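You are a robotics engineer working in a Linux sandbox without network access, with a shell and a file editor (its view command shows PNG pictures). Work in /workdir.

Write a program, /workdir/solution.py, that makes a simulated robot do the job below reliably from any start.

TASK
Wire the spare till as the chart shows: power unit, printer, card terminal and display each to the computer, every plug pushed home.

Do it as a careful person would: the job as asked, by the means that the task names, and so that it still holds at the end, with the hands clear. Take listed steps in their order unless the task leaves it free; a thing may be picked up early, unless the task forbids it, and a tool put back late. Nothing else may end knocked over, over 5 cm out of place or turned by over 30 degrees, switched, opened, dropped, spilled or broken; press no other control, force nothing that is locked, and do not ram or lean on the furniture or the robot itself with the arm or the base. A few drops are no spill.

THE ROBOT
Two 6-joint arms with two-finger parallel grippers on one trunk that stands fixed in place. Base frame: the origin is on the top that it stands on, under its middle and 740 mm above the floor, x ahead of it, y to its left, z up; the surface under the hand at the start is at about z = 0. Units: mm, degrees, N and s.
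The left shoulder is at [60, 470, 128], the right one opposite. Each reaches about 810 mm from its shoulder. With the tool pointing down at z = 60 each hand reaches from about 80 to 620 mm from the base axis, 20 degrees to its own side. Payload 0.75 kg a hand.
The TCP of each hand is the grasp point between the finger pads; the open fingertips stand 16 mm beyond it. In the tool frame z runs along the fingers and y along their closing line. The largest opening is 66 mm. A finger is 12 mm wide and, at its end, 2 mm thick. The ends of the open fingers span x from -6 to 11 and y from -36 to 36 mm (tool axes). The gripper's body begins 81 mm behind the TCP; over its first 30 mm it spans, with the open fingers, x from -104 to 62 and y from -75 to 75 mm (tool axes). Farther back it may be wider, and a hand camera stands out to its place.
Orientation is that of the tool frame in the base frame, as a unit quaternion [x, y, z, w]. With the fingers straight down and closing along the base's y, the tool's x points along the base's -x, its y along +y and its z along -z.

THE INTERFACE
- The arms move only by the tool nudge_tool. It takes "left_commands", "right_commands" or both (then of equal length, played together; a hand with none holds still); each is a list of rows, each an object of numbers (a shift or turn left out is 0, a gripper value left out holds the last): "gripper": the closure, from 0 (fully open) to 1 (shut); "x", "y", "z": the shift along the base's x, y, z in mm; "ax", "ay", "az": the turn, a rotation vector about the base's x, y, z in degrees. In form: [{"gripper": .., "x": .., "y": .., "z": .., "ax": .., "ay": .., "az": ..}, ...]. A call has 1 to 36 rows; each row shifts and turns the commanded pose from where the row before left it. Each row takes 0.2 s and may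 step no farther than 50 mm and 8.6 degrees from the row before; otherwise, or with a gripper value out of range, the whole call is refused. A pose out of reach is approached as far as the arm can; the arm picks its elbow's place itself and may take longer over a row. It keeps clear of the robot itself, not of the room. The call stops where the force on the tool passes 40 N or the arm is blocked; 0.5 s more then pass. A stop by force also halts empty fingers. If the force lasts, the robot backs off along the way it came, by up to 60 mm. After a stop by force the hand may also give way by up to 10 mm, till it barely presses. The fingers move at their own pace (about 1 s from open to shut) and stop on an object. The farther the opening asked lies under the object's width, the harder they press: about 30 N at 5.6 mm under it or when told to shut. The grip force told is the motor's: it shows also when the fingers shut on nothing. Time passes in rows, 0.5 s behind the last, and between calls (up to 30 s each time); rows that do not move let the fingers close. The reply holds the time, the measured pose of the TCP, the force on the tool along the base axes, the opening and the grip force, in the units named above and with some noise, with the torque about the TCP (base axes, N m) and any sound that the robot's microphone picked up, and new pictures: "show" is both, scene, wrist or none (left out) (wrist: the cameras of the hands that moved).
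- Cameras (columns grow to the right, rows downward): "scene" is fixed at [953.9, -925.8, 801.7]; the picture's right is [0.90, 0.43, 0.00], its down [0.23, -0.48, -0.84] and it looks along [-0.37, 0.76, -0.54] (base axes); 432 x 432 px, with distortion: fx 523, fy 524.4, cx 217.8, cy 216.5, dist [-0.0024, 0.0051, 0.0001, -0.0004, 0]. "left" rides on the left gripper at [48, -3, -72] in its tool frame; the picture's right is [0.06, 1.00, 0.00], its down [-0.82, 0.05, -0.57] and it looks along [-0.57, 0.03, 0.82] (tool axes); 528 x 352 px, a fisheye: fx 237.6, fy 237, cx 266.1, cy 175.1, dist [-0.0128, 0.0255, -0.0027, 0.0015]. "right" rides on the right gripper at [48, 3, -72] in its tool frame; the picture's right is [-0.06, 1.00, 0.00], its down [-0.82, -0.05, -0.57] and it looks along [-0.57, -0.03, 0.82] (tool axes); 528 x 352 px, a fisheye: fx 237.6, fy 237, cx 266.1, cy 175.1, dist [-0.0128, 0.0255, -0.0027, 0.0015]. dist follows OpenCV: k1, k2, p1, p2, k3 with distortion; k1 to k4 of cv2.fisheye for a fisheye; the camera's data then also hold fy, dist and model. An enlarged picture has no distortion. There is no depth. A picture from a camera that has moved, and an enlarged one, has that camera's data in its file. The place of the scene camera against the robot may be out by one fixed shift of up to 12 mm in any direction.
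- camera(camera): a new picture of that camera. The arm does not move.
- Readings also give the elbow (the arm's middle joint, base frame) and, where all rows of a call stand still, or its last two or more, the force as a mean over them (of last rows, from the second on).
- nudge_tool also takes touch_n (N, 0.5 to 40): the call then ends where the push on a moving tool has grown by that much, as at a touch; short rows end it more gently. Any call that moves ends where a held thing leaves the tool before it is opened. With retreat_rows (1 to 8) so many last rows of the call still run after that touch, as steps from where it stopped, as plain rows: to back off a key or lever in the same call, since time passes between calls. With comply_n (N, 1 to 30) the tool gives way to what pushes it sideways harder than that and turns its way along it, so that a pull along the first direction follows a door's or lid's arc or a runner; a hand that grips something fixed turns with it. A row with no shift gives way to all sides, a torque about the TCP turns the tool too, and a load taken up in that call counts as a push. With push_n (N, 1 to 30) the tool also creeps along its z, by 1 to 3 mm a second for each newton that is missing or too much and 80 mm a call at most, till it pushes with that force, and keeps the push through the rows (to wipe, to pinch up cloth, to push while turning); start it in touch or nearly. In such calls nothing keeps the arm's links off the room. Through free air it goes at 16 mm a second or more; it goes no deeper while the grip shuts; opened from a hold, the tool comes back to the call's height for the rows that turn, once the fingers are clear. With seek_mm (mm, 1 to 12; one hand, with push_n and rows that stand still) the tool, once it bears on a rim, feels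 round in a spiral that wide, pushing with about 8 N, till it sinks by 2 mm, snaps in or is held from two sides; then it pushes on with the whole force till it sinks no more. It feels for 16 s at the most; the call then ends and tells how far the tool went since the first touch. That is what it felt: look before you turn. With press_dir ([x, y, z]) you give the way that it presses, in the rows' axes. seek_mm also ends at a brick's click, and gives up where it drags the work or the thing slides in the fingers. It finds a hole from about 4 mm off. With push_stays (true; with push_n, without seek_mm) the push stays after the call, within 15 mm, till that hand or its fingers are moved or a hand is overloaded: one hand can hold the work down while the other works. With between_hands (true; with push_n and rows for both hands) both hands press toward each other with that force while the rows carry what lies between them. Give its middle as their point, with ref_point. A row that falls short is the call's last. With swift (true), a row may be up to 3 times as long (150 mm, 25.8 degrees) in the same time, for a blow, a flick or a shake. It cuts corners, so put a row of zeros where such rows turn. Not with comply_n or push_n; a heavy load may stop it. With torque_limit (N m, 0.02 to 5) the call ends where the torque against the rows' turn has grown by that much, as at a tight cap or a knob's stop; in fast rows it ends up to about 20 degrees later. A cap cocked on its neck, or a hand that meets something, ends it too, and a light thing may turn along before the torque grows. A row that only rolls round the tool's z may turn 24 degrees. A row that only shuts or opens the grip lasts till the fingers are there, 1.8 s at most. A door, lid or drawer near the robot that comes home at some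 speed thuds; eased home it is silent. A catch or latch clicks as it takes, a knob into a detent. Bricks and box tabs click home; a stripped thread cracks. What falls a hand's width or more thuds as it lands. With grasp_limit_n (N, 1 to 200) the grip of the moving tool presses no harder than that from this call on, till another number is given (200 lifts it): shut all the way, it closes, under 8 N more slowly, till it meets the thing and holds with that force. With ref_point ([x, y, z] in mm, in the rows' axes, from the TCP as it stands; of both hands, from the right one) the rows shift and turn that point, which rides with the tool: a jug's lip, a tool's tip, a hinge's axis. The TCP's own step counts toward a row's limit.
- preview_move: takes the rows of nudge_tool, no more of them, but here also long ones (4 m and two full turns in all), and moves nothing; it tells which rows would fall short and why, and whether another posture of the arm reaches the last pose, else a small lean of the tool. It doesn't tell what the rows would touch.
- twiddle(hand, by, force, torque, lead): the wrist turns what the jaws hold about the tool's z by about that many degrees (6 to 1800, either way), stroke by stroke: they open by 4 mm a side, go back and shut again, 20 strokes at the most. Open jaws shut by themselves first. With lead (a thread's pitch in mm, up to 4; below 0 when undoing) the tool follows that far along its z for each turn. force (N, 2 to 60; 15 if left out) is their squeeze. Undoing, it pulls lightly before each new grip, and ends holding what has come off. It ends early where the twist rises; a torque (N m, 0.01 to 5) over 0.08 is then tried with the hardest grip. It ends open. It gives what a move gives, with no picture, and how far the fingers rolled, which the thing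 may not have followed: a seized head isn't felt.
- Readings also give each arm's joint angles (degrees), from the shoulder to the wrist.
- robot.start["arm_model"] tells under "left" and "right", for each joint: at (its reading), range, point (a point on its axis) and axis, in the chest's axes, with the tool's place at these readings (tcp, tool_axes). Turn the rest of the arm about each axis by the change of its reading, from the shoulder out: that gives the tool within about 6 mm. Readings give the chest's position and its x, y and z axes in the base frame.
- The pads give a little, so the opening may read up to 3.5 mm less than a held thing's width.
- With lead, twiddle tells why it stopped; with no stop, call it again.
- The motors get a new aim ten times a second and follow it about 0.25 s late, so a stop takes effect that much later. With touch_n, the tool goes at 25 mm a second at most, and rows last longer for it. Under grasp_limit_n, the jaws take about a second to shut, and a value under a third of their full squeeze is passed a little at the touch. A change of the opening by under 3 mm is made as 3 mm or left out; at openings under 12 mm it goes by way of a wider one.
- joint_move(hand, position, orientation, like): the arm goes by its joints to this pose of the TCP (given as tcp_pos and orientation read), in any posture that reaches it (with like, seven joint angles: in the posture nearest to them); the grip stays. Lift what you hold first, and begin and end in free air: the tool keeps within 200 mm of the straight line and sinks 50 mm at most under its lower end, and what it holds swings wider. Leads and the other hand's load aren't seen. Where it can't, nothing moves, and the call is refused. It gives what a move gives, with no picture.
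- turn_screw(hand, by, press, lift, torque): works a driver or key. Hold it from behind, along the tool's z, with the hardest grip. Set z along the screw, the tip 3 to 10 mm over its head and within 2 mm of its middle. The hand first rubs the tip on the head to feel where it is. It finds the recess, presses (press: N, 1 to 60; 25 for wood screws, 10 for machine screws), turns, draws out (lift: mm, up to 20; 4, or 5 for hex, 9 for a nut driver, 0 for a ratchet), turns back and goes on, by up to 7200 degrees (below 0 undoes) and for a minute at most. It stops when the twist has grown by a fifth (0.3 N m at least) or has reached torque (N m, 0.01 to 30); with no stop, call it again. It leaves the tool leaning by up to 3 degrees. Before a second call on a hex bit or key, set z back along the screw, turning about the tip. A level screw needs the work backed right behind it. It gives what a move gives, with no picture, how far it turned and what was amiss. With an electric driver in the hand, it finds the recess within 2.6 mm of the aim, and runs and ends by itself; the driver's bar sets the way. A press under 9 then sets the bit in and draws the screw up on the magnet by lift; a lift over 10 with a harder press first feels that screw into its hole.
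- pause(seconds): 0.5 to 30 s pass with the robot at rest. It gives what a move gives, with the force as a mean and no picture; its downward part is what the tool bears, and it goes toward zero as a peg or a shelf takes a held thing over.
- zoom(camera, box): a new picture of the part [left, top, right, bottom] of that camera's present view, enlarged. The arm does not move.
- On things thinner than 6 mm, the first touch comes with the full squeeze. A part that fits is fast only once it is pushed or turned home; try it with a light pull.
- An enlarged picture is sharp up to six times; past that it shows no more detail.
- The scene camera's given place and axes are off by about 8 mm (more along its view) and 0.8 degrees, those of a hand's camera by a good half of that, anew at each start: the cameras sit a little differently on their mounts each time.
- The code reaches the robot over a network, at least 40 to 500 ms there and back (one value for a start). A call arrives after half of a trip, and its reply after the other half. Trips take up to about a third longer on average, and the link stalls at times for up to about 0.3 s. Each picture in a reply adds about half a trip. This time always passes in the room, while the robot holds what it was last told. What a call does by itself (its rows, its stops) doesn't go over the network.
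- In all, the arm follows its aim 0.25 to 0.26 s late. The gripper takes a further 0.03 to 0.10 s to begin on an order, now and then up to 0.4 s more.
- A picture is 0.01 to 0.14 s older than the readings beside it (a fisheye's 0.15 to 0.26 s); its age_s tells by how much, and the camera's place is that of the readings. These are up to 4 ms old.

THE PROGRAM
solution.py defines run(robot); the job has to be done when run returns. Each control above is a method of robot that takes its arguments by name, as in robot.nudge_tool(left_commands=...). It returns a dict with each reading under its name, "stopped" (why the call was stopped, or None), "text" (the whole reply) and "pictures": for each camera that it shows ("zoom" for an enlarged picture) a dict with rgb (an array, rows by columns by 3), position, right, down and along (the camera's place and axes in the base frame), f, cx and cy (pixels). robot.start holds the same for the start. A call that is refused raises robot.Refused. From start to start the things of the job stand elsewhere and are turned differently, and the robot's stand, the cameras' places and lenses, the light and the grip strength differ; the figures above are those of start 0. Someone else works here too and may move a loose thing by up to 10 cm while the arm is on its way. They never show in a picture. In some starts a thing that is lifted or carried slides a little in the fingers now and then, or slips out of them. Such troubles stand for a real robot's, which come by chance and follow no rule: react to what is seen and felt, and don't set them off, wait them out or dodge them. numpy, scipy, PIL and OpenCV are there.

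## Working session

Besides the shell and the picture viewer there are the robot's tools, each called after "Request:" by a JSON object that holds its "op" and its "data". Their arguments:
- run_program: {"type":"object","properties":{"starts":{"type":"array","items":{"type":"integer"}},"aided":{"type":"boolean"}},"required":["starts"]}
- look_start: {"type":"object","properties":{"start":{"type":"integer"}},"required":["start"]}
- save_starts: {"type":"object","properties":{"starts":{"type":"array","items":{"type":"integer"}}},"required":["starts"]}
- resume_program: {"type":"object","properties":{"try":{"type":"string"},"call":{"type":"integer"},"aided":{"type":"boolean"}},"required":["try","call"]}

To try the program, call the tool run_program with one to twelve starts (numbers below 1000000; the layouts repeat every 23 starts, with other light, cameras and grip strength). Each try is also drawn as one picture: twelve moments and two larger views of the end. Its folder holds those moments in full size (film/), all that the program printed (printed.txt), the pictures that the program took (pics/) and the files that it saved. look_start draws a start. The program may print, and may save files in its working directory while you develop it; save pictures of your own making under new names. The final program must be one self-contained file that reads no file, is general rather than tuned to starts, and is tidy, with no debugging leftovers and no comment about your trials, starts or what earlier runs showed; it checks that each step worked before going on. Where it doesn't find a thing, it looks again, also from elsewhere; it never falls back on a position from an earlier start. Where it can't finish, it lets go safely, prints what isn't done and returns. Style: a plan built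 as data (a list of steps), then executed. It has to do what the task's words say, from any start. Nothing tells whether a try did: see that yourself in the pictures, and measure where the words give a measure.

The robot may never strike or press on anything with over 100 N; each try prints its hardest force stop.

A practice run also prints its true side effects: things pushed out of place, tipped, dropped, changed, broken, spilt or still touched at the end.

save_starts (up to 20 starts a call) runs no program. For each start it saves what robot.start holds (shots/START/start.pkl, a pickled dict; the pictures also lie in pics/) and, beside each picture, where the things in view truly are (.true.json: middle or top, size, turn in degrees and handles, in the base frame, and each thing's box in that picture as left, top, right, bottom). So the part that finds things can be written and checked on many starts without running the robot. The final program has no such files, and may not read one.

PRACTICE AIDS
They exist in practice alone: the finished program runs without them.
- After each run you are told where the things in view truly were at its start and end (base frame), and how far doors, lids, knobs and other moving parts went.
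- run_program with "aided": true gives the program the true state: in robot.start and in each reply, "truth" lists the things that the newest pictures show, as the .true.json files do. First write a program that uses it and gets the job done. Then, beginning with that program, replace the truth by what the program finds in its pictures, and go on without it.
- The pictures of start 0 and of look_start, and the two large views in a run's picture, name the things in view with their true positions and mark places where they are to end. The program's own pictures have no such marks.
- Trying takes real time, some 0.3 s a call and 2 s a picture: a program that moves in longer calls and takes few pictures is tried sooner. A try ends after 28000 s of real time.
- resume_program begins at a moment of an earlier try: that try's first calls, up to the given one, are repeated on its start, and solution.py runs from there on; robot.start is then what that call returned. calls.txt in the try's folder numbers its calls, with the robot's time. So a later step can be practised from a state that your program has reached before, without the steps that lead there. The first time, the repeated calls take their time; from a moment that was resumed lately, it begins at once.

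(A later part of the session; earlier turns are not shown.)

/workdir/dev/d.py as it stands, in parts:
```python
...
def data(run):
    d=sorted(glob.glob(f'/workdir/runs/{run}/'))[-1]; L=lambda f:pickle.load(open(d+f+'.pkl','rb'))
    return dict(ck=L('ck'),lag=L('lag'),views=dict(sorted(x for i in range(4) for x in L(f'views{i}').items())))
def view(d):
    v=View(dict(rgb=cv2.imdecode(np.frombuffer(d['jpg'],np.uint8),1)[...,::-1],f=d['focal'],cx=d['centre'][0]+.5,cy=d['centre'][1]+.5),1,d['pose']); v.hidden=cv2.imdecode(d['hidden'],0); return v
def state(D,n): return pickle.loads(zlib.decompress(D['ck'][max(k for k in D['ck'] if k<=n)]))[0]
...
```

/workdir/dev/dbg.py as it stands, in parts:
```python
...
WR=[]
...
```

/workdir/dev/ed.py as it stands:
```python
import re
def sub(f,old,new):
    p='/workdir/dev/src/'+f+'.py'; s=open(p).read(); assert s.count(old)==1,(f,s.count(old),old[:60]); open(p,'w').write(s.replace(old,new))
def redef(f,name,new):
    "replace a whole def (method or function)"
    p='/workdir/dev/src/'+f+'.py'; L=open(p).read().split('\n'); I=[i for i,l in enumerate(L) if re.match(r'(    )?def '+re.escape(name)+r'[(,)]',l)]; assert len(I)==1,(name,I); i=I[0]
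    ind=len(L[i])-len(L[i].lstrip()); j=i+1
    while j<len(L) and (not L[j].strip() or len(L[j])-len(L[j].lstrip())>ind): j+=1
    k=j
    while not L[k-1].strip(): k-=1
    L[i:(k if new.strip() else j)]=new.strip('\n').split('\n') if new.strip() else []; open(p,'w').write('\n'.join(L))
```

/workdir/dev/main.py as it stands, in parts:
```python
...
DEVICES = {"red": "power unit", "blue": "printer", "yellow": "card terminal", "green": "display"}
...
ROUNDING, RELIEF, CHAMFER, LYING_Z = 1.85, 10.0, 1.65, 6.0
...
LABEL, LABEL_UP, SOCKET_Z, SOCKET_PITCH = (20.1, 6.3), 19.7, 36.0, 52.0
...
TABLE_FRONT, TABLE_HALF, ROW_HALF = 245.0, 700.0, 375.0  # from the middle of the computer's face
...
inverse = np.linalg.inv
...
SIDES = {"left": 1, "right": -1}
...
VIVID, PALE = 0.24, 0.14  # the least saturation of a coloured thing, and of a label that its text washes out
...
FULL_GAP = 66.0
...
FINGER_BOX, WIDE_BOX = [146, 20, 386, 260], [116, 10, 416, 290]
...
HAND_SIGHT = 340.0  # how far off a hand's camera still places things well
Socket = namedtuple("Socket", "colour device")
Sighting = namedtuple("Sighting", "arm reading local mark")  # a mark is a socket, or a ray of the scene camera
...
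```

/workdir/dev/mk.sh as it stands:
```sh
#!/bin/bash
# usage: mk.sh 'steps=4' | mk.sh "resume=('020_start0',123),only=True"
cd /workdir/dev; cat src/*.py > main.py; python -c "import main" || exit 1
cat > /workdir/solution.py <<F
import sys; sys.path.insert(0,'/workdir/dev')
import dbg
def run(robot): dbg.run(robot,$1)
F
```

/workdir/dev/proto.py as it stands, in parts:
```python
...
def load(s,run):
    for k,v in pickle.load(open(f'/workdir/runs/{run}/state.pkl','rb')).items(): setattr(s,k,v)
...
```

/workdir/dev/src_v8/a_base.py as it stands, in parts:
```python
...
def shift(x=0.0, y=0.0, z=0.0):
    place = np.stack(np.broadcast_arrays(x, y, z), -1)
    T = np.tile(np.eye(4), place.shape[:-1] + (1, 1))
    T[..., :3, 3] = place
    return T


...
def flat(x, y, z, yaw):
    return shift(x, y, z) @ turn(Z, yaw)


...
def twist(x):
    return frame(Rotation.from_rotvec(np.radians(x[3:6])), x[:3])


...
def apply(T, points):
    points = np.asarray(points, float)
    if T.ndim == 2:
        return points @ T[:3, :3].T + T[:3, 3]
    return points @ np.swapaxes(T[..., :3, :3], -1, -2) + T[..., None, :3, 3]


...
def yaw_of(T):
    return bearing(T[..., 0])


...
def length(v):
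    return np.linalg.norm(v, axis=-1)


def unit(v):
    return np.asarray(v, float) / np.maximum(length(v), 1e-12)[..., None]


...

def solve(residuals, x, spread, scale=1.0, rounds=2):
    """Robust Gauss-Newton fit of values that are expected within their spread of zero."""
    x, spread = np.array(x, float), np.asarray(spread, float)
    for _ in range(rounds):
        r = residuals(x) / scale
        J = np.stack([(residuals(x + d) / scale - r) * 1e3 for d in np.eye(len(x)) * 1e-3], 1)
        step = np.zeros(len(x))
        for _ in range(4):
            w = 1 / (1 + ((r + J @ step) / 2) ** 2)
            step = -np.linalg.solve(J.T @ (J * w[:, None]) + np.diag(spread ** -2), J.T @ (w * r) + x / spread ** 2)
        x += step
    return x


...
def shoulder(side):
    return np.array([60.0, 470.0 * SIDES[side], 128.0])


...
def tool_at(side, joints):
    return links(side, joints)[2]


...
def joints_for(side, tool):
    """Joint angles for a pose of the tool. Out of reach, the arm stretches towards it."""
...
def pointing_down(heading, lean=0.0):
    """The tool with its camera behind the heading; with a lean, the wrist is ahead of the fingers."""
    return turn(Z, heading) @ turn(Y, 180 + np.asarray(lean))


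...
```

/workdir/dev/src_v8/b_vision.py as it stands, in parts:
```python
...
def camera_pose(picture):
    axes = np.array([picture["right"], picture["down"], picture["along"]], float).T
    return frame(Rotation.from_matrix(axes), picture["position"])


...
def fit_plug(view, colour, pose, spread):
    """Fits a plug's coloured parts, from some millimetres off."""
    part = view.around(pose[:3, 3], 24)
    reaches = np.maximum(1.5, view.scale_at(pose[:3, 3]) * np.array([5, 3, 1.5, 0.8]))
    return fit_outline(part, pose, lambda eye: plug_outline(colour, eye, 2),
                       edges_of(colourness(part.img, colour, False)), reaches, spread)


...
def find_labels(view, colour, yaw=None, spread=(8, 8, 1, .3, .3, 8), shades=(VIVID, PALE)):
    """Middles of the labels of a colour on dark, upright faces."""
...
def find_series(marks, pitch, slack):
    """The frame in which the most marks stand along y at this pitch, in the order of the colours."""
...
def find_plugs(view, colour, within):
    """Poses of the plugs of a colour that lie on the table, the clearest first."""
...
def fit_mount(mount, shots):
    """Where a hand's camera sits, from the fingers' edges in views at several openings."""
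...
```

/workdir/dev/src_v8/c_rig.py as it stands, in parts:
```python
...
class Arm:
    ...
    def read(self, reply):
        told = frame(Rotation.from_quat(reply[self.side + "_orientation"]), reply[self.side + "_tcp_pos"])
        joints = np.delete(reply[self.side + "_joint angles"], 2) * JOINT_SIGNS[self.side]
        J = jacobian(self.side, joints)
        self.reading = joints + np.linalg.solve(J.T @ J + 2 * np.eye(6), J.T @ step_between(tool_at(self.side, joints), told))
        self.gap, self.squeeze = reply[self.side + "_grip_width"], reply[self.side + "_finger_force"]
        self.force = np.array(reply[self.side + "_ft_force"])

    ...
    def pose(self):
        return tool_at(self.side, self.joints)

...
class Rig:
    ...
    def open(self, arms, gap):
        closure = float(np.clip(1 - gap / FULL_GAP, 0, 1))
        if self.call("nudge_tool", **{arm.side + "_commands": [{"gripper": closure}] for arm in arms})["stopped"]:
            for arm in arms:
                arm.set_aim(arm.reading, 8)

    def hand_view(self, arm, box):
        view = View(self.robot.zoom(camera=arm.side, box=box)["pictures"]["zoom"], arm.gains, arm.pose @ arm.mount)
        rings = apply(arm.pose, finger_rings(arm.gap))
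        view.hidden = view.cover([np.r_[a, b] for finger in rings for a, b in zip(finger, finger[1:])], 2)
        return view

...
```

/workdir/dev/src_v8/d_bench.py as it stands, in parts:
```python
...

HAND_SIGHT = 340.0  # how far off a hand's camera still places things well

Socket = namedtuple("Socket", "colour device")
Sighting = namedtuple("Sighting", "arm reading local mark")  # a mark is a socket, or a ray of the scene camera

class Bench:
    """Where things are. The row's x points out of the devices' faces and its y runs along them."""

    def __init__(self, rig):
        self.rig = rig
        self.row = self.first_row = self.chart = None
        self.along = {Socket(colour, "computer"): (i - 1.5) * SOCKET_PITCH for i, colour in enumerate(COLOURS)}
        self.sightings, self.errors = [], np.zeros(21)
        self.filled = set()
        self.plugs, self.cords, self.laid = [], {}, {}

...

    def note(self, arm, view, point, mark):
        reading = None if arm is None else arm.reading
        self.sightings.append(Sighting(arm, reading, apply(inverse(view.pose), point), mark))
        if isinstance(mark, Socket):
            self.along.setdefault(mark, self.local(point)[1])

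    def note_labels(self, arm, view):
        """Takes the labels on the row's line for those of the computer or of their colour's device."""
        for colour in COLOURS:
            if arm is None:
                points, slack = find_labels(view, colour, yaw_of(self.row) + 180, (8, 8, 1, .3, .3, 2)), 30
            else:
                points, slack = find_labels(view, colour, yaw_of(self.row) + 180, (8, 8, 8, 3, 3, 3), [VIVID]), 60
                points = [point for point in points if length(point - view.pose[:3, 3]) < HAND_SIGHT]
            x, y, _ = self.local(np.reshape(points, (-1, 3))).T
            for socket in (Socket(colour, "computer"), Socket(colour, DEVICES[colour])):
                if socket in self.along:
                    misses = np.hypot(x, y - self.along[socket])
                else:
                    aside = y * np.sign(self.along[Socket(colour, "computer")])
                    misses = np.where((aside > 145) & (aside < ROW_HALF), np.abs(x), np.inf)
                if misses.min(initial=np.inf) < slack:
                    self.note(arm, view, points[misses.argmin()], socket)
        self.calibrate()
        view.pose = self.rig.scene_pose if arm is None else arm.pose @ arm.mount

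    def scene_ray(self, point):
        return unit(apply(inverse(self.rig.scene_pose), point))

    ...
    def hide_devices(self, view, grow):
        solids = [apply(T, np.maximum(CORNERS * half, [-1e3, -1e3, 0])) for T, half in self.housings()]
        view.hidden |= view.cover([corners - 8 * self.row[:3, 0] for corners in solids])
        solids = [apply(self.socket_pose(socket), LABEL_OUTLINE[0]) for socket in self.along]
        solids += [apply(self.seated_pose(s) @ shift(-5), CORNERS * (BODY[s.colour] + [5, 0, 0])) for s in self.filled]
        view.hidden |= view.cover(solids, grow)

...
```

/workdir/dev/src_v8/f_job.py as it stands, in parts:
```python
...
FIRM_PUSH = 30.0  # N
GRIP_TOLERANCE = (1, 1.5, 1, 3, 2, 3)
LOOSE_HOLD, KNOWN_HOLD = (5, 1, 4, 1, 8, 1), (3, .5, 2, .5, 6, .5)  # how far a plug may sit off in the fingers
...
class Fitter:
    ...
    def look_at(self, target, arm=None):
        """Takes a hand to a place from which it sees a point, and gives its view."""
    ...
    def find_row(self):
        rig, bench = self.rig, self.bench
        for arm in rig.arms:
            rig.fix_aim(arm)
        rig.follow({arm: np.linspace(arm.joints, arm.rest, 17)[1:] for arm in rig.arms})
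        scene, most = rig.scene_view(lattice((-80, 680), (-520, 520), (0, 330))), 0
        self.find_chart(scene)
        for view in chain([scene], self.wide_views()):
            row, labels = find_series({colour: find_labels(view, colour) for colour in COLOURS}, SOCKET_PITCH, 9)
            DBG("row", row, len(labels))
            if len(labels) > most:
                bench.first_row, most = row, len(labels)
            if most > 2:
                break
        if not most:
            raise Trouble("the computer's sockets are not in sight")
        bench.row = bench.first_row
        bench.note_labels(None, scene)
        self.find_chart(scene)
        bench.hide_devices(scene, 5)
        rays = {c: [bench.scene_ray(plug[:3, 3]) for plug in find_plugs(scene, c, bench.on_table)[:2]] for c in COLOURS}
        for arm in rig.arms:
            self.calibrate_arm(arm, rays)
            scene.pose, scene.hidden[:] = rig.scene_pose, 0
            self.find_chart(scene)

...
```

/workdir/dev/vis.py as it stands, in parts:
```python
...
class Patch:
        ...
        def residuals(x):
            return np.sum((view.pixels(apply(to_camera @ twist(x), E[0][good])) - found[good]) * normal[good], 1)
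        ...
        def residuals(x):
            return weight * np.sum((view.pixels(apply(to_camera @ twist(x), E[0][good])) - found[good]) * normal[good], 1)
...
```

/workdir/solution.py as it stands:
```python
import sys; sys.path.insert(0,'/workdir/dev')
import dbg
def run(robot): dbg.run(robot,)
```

```bash
cd /workdir/dev; cat > e.py <<'E'
from ed import *
sub('d_bench','''HAND_SIGHT = 340.0  # how far off a hand's camera still places things well
''','''HAND_SIGHT = 340.0  # how far off a hand's camera still places things well
ERROR_SPREAD = [12, 12, 18, .6, .6, .6] + 2 * [.85, .45, .55, 2.3, 1.1, 2.5] + [40, 40, 5]  # scene camera, arms, row
''')
sub('d_bench','''

class Bench:''','''

def sighting(arm, view, point, mark):
    return Sighting(arm, None if arm is None else arm.reading, apply(inverse(view.pose), point), mark)


class Bench:''')
sub('d_bench','np.zeros(21)','np.zeros(len(ERROR_SPREAD))')
redef('d_bench','note','''
    def note(self, arm, view, point, mark):
        self.sightings.append(sighting(arm, view, point, mark))
        if isinstance(mark, Socket):
            self.along.setdefault(mark, self.local(point)[1])

    def labels(self, arm, view, colour):
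        if arm is None:
            return find_labels(view, colour, yaw_of(self.row) + 180, (8, 8, 1, .3, .3, 2))
        points = find_labels(view, colour, yaw_of(self.row) + 180, (20, 20, 20, 3, 3, 3), [VIVID])
        return [point for point in points if length(point - view.pose[:3, 3]) < HAND_SIGHT]
''')
redef('d_bench','note_labels','''
    def note_labels(self, arm, view):
        """Takes the labels on the row's line for those of the computer or of their colour's device."""
        for colour in COLOURS:
            points = self.labels(arm, view, colour)
            x, y, _ = self.local(np.reshape(points, (-1, 3))).T
            for socket in (Socket(colour, "computer"), Socket(colour, DEVICES[colour])):
                if socket in self.along:
                    misses = np.hypot(x, y - self.along[socket])
                else:
                    aside = y * np.sign(self.along[Socket(colour, "computer")])
                    misses = np.where((aside > 145) & (aside < ROW_HALF), np.abs(x), np.inf)
                if misses.min(initial=np.inf) < 30:
                    self.note(arm, view, points[misses.argmin()], socket)
        self.calibrate()
        view.pose = self.rig.scene_pose if arm is None else arm.pose @ arm.mount
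''')
redef('d_bench','calibrate','''
    def unknowns(self):
        """The errors and the devices' places along the row, and how widely they spread."""
        places = list(self.along.values())[len(COLOURS):]
        return np.r_[self.errors, places], np.r_[ERROR_SPREAD, len(places) * [1e4]]

    def unpack(self, x):
        """The scene camera's pose, the joint offsets, the row and the sockets' places that the unknowns stand for."""
        along = {**self.along, **dict(zip(list(self.along)[len(COLOURS):], x[21:]))}
        row = self.first_row @ flat(x[18], x[19], 0, x[20])
        return camera_pose(self.rig.scene) @ twist(x[:6]), x[6:18].reshape(2, 6), row, along

    def misses(self, x, sightings):
        """By how much each sighting misses its mark: across the line of sight, and with less weight along it."""
        scene, offsets, row, along = self.unpack(x)
        cameras, marks = np.tile(scene, (len(sightings), 1, 1)), []
        for arm, its in zip(self.rig.arms, offsets):
            own = [i for i, s in enumerate(sightings) if s.arm is arm]
            readings = np.reshape([sightings[i].reading for i in own], (-1, 6))
            cameras[own] = tool_at(arm.side, readings + its) @ arm.mount
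        for s in sightings:
            if isinstance(s.mark, Socket):
                marks.append(apply(row, [0, along[s.mark], SOCKET_Z + LABEL_UP]))
            else:
                ray = scene[:3, :3] @ s.mark
                marks.append(scene[:3, 3] + ray * (LYING_Z - scene[2, 3]) / ray[2])
        local = np.array([s.local for s in sightings])
        miss = apply(inverse(cameras), np.array(marks)[:, None])[:, 0] - local
        farther = np.sum(miss * unit(local), 1)
        return np.c_[miss - farther[:, None] * unit(local), farther / (1.2 + (length(local) / 110) ** 2)]

    def calibrate(self):
        """Fits the scene camera's error, both arms' joint offsets and the row to all sightings."""
        x, spread = self.unknowns()
        for scale in (8, 3, 1.2) if self.sightings else ():
            x = solve(lambda x: self.misses(x, self.sightings).ravel(), x, spread, scale, 1)
        self.errors, (left, right) = x[:len(ERROR_SPREAD)], self.rig.arms
        self.rig.scene_pose, (left.offsets, right.offsets), self.row, self.along = self.unpack(x)

    def choices(self, arm, view, rays):
        """For each label and plug in a hand's view, its sightings as each mark of its colour."""
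        seen = [(label, [socket for socket in self.along if socket.colour == colour])
                for colour in COLOURS for label in self.labels(arm, view, colour)]
        self.hide_devices(view, 8)
        seen += [(fit_plug(view, colour, plug, (8, 8, 8, 2, 2, 5))[0][:3, 3], rays[colour])
                 for colour in COLOURS for plug in find_plugs(view, colour, self.on_table)]
        return [[sighting(arm, view, point, mark) for mark in marks] for point, marks in seen if marks]

    def likeliest(self, choices):
        """One sighting or none of each choice, so that they agree best with each other and with those so far."""
        offered, known = [*self.sightings, *chain(*choices)], len(self.sightings)
        x, spread = self.unknowns()
        miss, slope = linearised(lambda x: self.misses(x, offered)[:, :3] / 2.5, x) if choices else (None, None)

        def cost(taken):
            A, b = np.r_[slope[taken].reshape(-1, len(x)), np.diag(1 / spread)], np.r_[miss[taken].ravel(), x / spread]
            return np.linalg.lstsq(A, b, rcond=None)[1].sum() - 12 * len(taken)

        guesses, first = [list(range(known))], known
        for choice in choices:
            guesses += [guess + [first + i] for guess in guesses for i in range(len(choice))]
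            guesses, first = sorted(guesses, key=cost)[:60], first + len(choice)
        return [offered[i] for i in guesses[0][known:]]
''')
sub('a_base','''def solve(''','''def linearised(function, x):
    value = function(x)
    return value, np.stack([(function(x + d) - value) * 1e3 for d in np.eye(len(x)) * 1e-3], -1)


def solve(''')
sub('a_base','''        r = residuals(x) / scale
        J = np.stack([(residuals(x + d) / scale - r) * 1e3 for d in np.eye(len(x)) * 1e-3], 1)
''','''        r, J = linearised(lambda x: residuals(x) / scale, x)
''')
redef('f_job','calibrate_arm','''
    def calibrate_mount(self, arm):
        shots = []
        for gap in (13, 36, FULL_GAP):
            self.rig.open([arm], gap)
            shots.append((self.rig.hand_view(arm, FINGER_BOX), arm.gap))
        arm.mount = fit_mount(arm.mount, shots)

    def calibrate_arm(self, arm, rays):
        """Shows a hand's camera its own fingers, and enough labels and plugs that the scene camera sees too."""
        bench, choices, sightings = self.bench, [], []
        side = np.sign(bench.local(shoulder(arm.side))[1])
        for count, (x, y, z) in enumerate(CALIBRATION_TARGETS, 1):
            choices += bench.choices(arm, self.look_at(apply(bench.row, [x, side * y, z]), arm), rays)
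            if count == 3:
                self.calibrate_mount(arm)
            sightings = bench.likeliest(choices) if count >= 3 else []
            if len(sightings) >= 7:
                break
        DBG("matched", len(sightings), len(choices))
        bench.sightings += sightings
        bench.calibrate()
''')
sub('f_job','''GRIP_TOLERANCE =''','''CALIBRATION_TARGETS = ((0, 250, 50), (0, 60, 50), (130, 30, 0), (130, 220, 0), (0, 160, 50), (0, -20, 50))  # in the row's frame
GRIP_TOLERANCE =''')
E
python e.py; ./mk.sh steps=4
cat > ca.py <<'E'
from d import *
import time
M.DBG=lambda *a:None
rng=np.random.default_rng(0)
seen=set()
for run in sorted(glob.glob('/workdir/runs/'+sys.argv[1]))[::-1]:
    name=run.split('/')[-1]; st=name.split('start')[1]
    if st in seen: continue
    try: D=data(name); WR=pickle.load(open(run+'/wr.pkl','rb'))
    except Exception as e: continue
    if 0 not in D['ck']: continue
    seen.add(st)
    F=state(D,0); E=state(D,1e9); n1=sorted(D['ck'])[1]; O=state(D,n1); b=F.bench; rig=F.rig
    N=[n for n in D['views'] if n<=n1]
    scene=view(D['views'][N[0]])
    row,l=find_series({c: find_labels(scene,c) for c in COLOURS},SOCKET_PITCH,9)
    if len(l)<3: print(name,'skip'); continue
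    b.row=b.first_row=row; b.note_labels(None,scene); b.hide_devices(scene,5)
    rays={c:[b.scene_ray(p[:3,3]) for p in find_plugs(scene,c,b.on_table)[:2]] for c in COLOURS}
    out=[name,len(b.along),sum(map(len,rays.values()))]; t=time.time()
    for arm,oa in zip(rig.arms,O.rig.arms):
        W=[n for n in N if D['views'][n]['name']==arm.side and D['views'][n]['focal']<450]
        W=W[:2]+W[-1:]; ch=[]
        for n in W:
            arm.reading=[w for w in WR if w[0]<=n][-1][3][arm.side][0]
            v=view(D['views'][n]); v.pose=arm.pose@arm.mount; ch+=b.choices(arm,v,rays)
        arm.mount=oa.mount
        s=b.likeliest(ch); b.sightings+=s; b.calibrate()
        out+=['|',arm.side[0],'%d+%d/%d'%(sum(isinstance(x.mark,Socket) for x in s),sum(not isinstance(x.mark,Socket) for x in s),len(ch)),'old',sum(x.arm is oa for x in O.bench.sightings)]
    r=length(b.misses(b.unknowns()[0],b.sightings)[:,:3])
    def err(G):
        e=[]
        for a,ea in zip(G.rig.arms,E.rig.arms):
            P=np.array([[500,SIDES[a.side]*y,3] for y in (-30,150,400)],float)
            q=joints_for(a.side,shift(*P.T)@pointing_down(-90*SIDES[a.side]))-ea.offsets
            ray=G.rig.scene_pose[:3,:3]@apply(inverse(E.rig.scene_pose),P).T; Q=(G.rig.scene_pose[:3,3,None]+ray*(3-G.rig.scene_pose[2,3])/ray[2]).T
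            e.append(length(tool_at(a.side,q+a.offsets)[:,:3,3]-Q).max())
        return np.round(e,1)
    print(*out,'res %.1f %.1f'%(np.median(r),r.max()),'new',err(F),'old',err(O),'%.0fs'%(time.time()-t),flush=True)
E
timeout 570 python ca.py '05[5]*'
```

```text
055_start248 8 8 | l 5+12/17 old 17 | r 5+12/23 old 18 res 0.4 8.4 new [68.7 68.3] old [68.5 68.2] 2s
055_start247 8 8 | l 5+13/18 old 19 | r 6+10/16 old 19 res 0.4 2.6 new [64.8 68.3] old [65.8 68. ] 2s
055_start245 8 8 | l 5+15/20 old 15 | r 2+21/24 old 17 res 0.5 6.7 new [67.9 71.4] old [68.1 69.8] 3s
055_start243 8 8 | l 4+13/17 old 19 | r 2+17/21 old 14 res 0.3 5.2 new [68.6 66.4] old [68.9 65.8] 2s
055_start242 8 8 | l 7+13/20 old 20 | r 7+10/18 old 18 res 0.3 1.9 new [68.1 67.4] old [68.  67.5] 2s
055_start241 8 8 | l 6+14/20 old 17 | r 7+10/18 old 18 res 0.3 8.0 new [69.  66.9] old [69.3 67. ] 2s
055_start240 8 7 | l 5+10/16 old 1 | r 6+7/15 old 15 res 0.5 1.6 new [51.7 69.5] old [67.7 67.7] 2s
055_start238 8 8 | l 8+14/22 old 21 | r 7+12/19 old 19 res 0.5 8.5 new [68.  67.5] old [67.6 67.4] 2s
055_start237 8 8 | l 6+13/19 old 17 | r 5+15/24 old 14 res 0.6 7.8 new [68.3 65.7] old [68.6 67.1] 3s
055_start229 8 8 | l 6+14/20 old 17 | r 6+10/18 old 15 res 0.4 1.9 new [67.9 68.3] old [67.5 68. ] 2s
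055_start228 8 8 | l 6+11/18 old 17 | r 7+12/19 old 17 res 0.4 1.1 new [68.4 67.2] old [67.8 67.2] 2s
055_start227 8 8 | l 5+15/21 old 19 | r 7+13/21 old 21 res 0.4 2.4 new [68.4 67.4] old [68.1 67.1] 2s
```

```bash
cd /workdir/dev; sed -i 's/for y in (-30,150,400)/for y in (80,200,400)/' ca.py; (timeout 570 python ca.py '0[45]*' > ca1.txt &  timeout 570 python ca.py '03*' > ca2.txt; wait); cat ca1.txt ca2.txt | cut -c5-
```

```text
start248 8 8 | l 5+12/17 old 17 | r 5+12/23 old 18 res 0.4 8.4 new [0.9 2. ] old [1.2 1.5] 2s
start247 8 8 | l 5+13/18 old 19 | r 6+10/16 old 19 res 0.4 2.6 new [5.2 2.2] old [3.  1.2] 2s
start245 8 8 | l 5+15/20 old 15 | r 2+21/24 old 17 res 0.5 6.7 new [4.8 5.1] old [1.6 2.7] 3s
start243 8 8 | l 4+13/17 old 19 | r 2+17/21 old 14 res 0.3 5.2 new [2. 2.] old [2.  2.5] 2s
start242 8 8 | l 7+13/20 old 20 | r 7+10/18 old 18 res 0.3 1.9 new [1.6 1.3] old [1.4 1.3] 2s
start241 8 8 | l 6+14/20 old 17 | r 7+10/18 old 18 res 0.3 8.0 new [1.2 1.7] old [1.5 1.6] 2s
start240 8 7 | l 5+10/16 old 1 | r 6+7/15 old 15 res 0.5 1.6 new [38.1  4.8] old [0. 0.] 2s
start238 8 8 | l 8+14/22 old 21 | r 7+12/19 old 19 res 0.5 8.5 new [1.  1.6] old [1.4 0.9] 2s
start237 8 8 | l 6+13/19 old 17 | r 5+15/24 old 14 res 0.6 7.8 new [1.2 2.7] old [1.4 3.1] 3s
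start229 8 8 | l 6+14/20 old 17 | r 6+10/18 old 15 res 0.4 1.9 new [1.5 0.7] old [0.8 1.6] 2s
start228 8 8 | l 6+11/18 old 17 | r 7+12/19 old 17 res 0.4 1.1 new [1.4 2. ] old [1.  0.8] 2s
start227 8 8 | l 5+15/21 old 19 | r 7+13/21 old 21 res 0.4 2.4 new [1.2 2.6] old [1.1 1.8] 2s
start225 8 8 | l 3+13/16 old 14 | r 5+16/27 old 19 res 0.4 8.1 new [1.2 1.1] old [0.9 0.7] 3s
start224 8 8 | l 5+13/18 old 15 | r 7+12/19 old 19 res 0.4 2.8 new [2.4 1.8] old [1.2 1.2] 2s
start223 7 8 | l 6+12/18 old 19 | r 8+11/21 old 18 res 0.5 5.6 new [2.7 1.5] old [0.7 0.9] 2s
start222 8 8 | l 5+14/19 old 18 | r 2+20/28 old 10 res 0.3 1.0 new [3.1 3.2] old [2.2 4.5] 3s
start221 8 8 | l 5+12/17 old 19 | r 5+9/18 old 16 res 0.5 6.0 new [1.7 2.9] old [1.2 0.9] 2s
start220 8 8 | l 4+8/12 old 12 | r 3+16/21 old 14 res 0.5 5.2 new [4.  4.9] old [4.3 4.5] 2s
start219 8 8 | l 6+13/19 old 19 | r 7+10/17 old 16 res 0.4 2.0 new [2.2 0.9] old [2.2 0.8] 2s
start218 8 8 | l 5+14/19 old 19 | r 6+10/16 old 16 res 0.3 1.1 new [1.1 2.1] old [1.1 1.9] 2s
start217 8 8 | l 5+6/11 old 18 | r 6+14/25 old 19 res 0.5 3.2 new [2.4 1.4] old [2.6 3.2] 2s
start215 8 8 | l 6+14/20 old 20 | r 6+9/15 old 17 res 0.4 4.6 new [2.7 1.5] old [1.5 0.8] 2s
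start214 8 8 | l 5+15/20 old 21 | r 6+12/23 old 17 res 0.5 8.8 new [2.1 2.8] old [1.5 2.7] 2s
start205 8 8 | l 3+12/15 old 17 | r 4+12/16 old 16 res 0.4 4.8 new [1.7 1.5] old [1.3 1.2] 2sTraceback (most recent call last):
  File "/workdir/dev/ca.py", line 13, in <module>
    F=state(D,0); E=state(D,1e9); n1=sorted(D['ck'])[1]; O=state(D,n1); b=F.bench; rig=F.rig
                                     ~~~~~~~~~~~~~~~^^^
IndexError: list index out of range
```

```bash
cd /workdir/dev; python - <<'E'
s=open('ca.py').read()
s=s.replace("if 0 not in D['ck']: continue","if 0 not in D['ck'] or len(D['ck'])<20: continue")
s=s.replace("""        for n in W:
            arm.reading=[w for w in WR if w[0]<=n][-1][3][arm.side][0]
            v=view(D['views'][n]); v.pose=arm.pose@arm.mount; ch+=b.choices(arm,v,rays)
        arm.mount=oa.mount
        s=b.likeliest(ch); b.sightings+=s; b.calibrate()
""","""        keep=list(b.sightings)
        for rep in range(2 if sys.argv[2]=='c' else 1):
          ch=[]
          for n in W:
            arm.reading=[w for w in WR if w[0]<=n][-1][3][arm.side][0]
            v=view(D['views'][n]); v.pose=arm.pose@arm.mount; ch+=b.choices(arm,v,rays)
          arm.mount=oa.mount; b.sightings=list(keep)
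          s=b.likeliest(ch); b.sightings+=s; b.calibrate()
""")
s=s.replace("    N=[n for n","""    k=len(O.bench.sightings); E.bench.sightings=[x for i,x in enumerate(E.bench.sightings) if i>=k or x.arm is None]; ZERO=False; E.bench.calibrate(); ZERO=sys.argv[2]=='b'
    N=[n for n""",1)
s=s.replace("seen=set()","seen=set(); m0=Bench.misses; Bench.misses=lambda s,x,g:m0(s,x,g)*[1,1,1,not ZERO]")
open('ca.py','w').write(s)
E
(for v in a b; do timeout 280 python ca.py '0[45]*' $v > ca$v.txt; done &  timeout 570 python ca.py '0[45]*' c > cac.txt; wait); paste <(sed 's/ .*new/ /' caa.txt| cut -c10-) <(sed 's/.*new//; s/old.*//' cab.txt) <(sed 's/.*res//; s/old.*//' cac.txt)
```

```text
248  [1.7 2. ] old [2.  1.9] 2s	 [2.2 1.3] 	 0.4 7.7 new [1.7 1.8] 
247  [5.3 3. ] old [3.1 2. ] 2s	 [5.8 2.7] 	 0.4 3.0 new [2.8 2.3] 
245  [3.8 4.6] old [0.6 3.1] 3s	 [1.6 1.9] 	 0.4 3.8 new [1.3 3.4] 
243  [1.9 2.5] old [2.1 2.7] 2s	 [1.7 2.8] 	 0.3 1.6 new [2.2 2.8] 
242  [1.7 1.9] old [1.6 1.8] 2s	 [1.3 1.4] 	 0.4 2.0 new [1.7 2.2] 
241  [1.5 1.2] old [1.9 1.2] 2s	 [1.2 1. ] 	 0.3 5.9 new [1.7 0.7] 
240  [29. 35.] old [28.8 32.1] 2s	 [28.4 33.5] 	 0.3 1.1 new [27.5 32.9] 
238  [5.8 3.3] old [4.3 2.6] 2s	 [5.1 2.5] 	 0.4 1.2 new [4.9 2.4] 
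237  [4.9 3.2] old [4.  3.5] 3s	 [5.2 4.3] 	 0.7 7.0 new [4.2 3.3] 
229  [1.1 0.9] old [0.8 1.8] 2s	 [0.9 1.7] 	 0.3 1.0 new [0.9 1. ] 
228  [1.5 1.9] old [1.2 0.8] 2s	 [1.9 1.6] 	 0.4 0.9 new [1.2 1. ] 
227  [1.3 3.4] old [1.5 2.5] 2s	 [0.8 2.9] 	 0.3 0.9 new [1.7 2.4] 
225  [2.2 1.2] old [1.8 0.8] 3s	 [2.1 1.2] 	 0.3 8.1 new [2.1 1. ] 
224  [2.6 2.4] old [1.4 1.9] 2s	 [2.3 2.4] 	 0.3 4.2 new [1.6 1.7] 
223  [3.7 2. ] old [1.5 1.8] 2s	 [3.1 2.3] 	 0.3 7.9 new [1.5 1.9] 
222  [2.4 3. ] old [1.2 4.4] 3s	 [1.3 2.6] 	 0.4 8.5 new [2.6 4.6] 
221  [2.  2.7] old [1.9 2.2] 3s	 [1.8 2.9] 	 0.3 1.2 new [1.8 2.4] 
220  [4.  5.4] old [4.4 4.7] 2s	 [3.6 5.9] 	 0.5 8.7 new [5.2 3.9] 
219  [2.9 0.8] old [3.2 0.9] 2s	 [2.1 1.2] 	 0.4 1.7 new [2.8 1. ] 
218  [1.8 1.8] old [1.9 1.7] 2s	 [1.7 1.4] 	 0.3 1.0 new [1.8 1.8] 
217  [3.  1.3] old [1.8 3.6] 2s	 [2.7 2.2] 	 0.5 1.8 new [1.5 2.5] 
215  [7.8 3.4] old [6.5 2.5] 2s	 [7.1 3.2] 	 0.4 1.5 new [6.6 2.8] 
214  [5.2 3.1] old [4.2 3. ] 2s	 [5.6 4.1] 	 0.5 5.0 new [2.9 2.3] 
205  [2.6 2. ] old [1.5 2. ] 2s	 [2.7 2. ] 	 0.4 5.7 new [2.7 2.1] 
213  [1.2 7.9] old [1.  7.4] 3s	 [1.7 7.6] 	 0.4 7.8 new [1.2 2.3] 
212  [2.5 4.5] old [1.7 4.6] 3s	 [2.1 3.8] 	 0.3 8.6 new [1.5 3.9] 
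211  [6.9 1.3] old [5.2 0.8] 2s	 [6.9 1.5] 	 0.4 1.3 new [6.6 1.3] 
210  [1.9 6.4] old [2.  5.6] 3s	 [1.8 3.9] 	 0.4 4.0 new [1.8 6.1] 
209  [3.6 2. ] old [3.5 2.2] 3s	 [3.4 2.2] 	 0.4 1.3 new [3.2 1.6] 
208  [2.8 0.8] old [3.3 0.6] 2s	 [3.9 0.6] 	 0.3 1.1 new [3.1 0.7] 
207  [3.2 1.8] old [2.4 2.1] 2s	 [2.5 1.6] 	 0.3 6.1 new [2.4 2.3] 
206  [2.9 2.3] old [2.8 2.1] 2s	 [2.  1.2] 	 0.3 7.0 new [3.6 2.2] 
204  [2.5 1.4] old [2.6 0.8] 2s	 [2.5 1.4] 	 0.3 5.2 new [2.5 1.2] 
203  [3.4 1. ] old [4. 1.] 2s	 [2.7 1.4] 	 0.3 0.8 new [3.8 0.7] 
202  [1.9 2.8] old [1.9 0.7] 2s	 [2.3 3.6] 	 0.4 3.9 new [2.1 0.7] 
200  [3.1 1.6] old [1.3 1.2] 2s	 [2.9 2.4] 	 0.3 8.1 new [1.7 1. ] 
```

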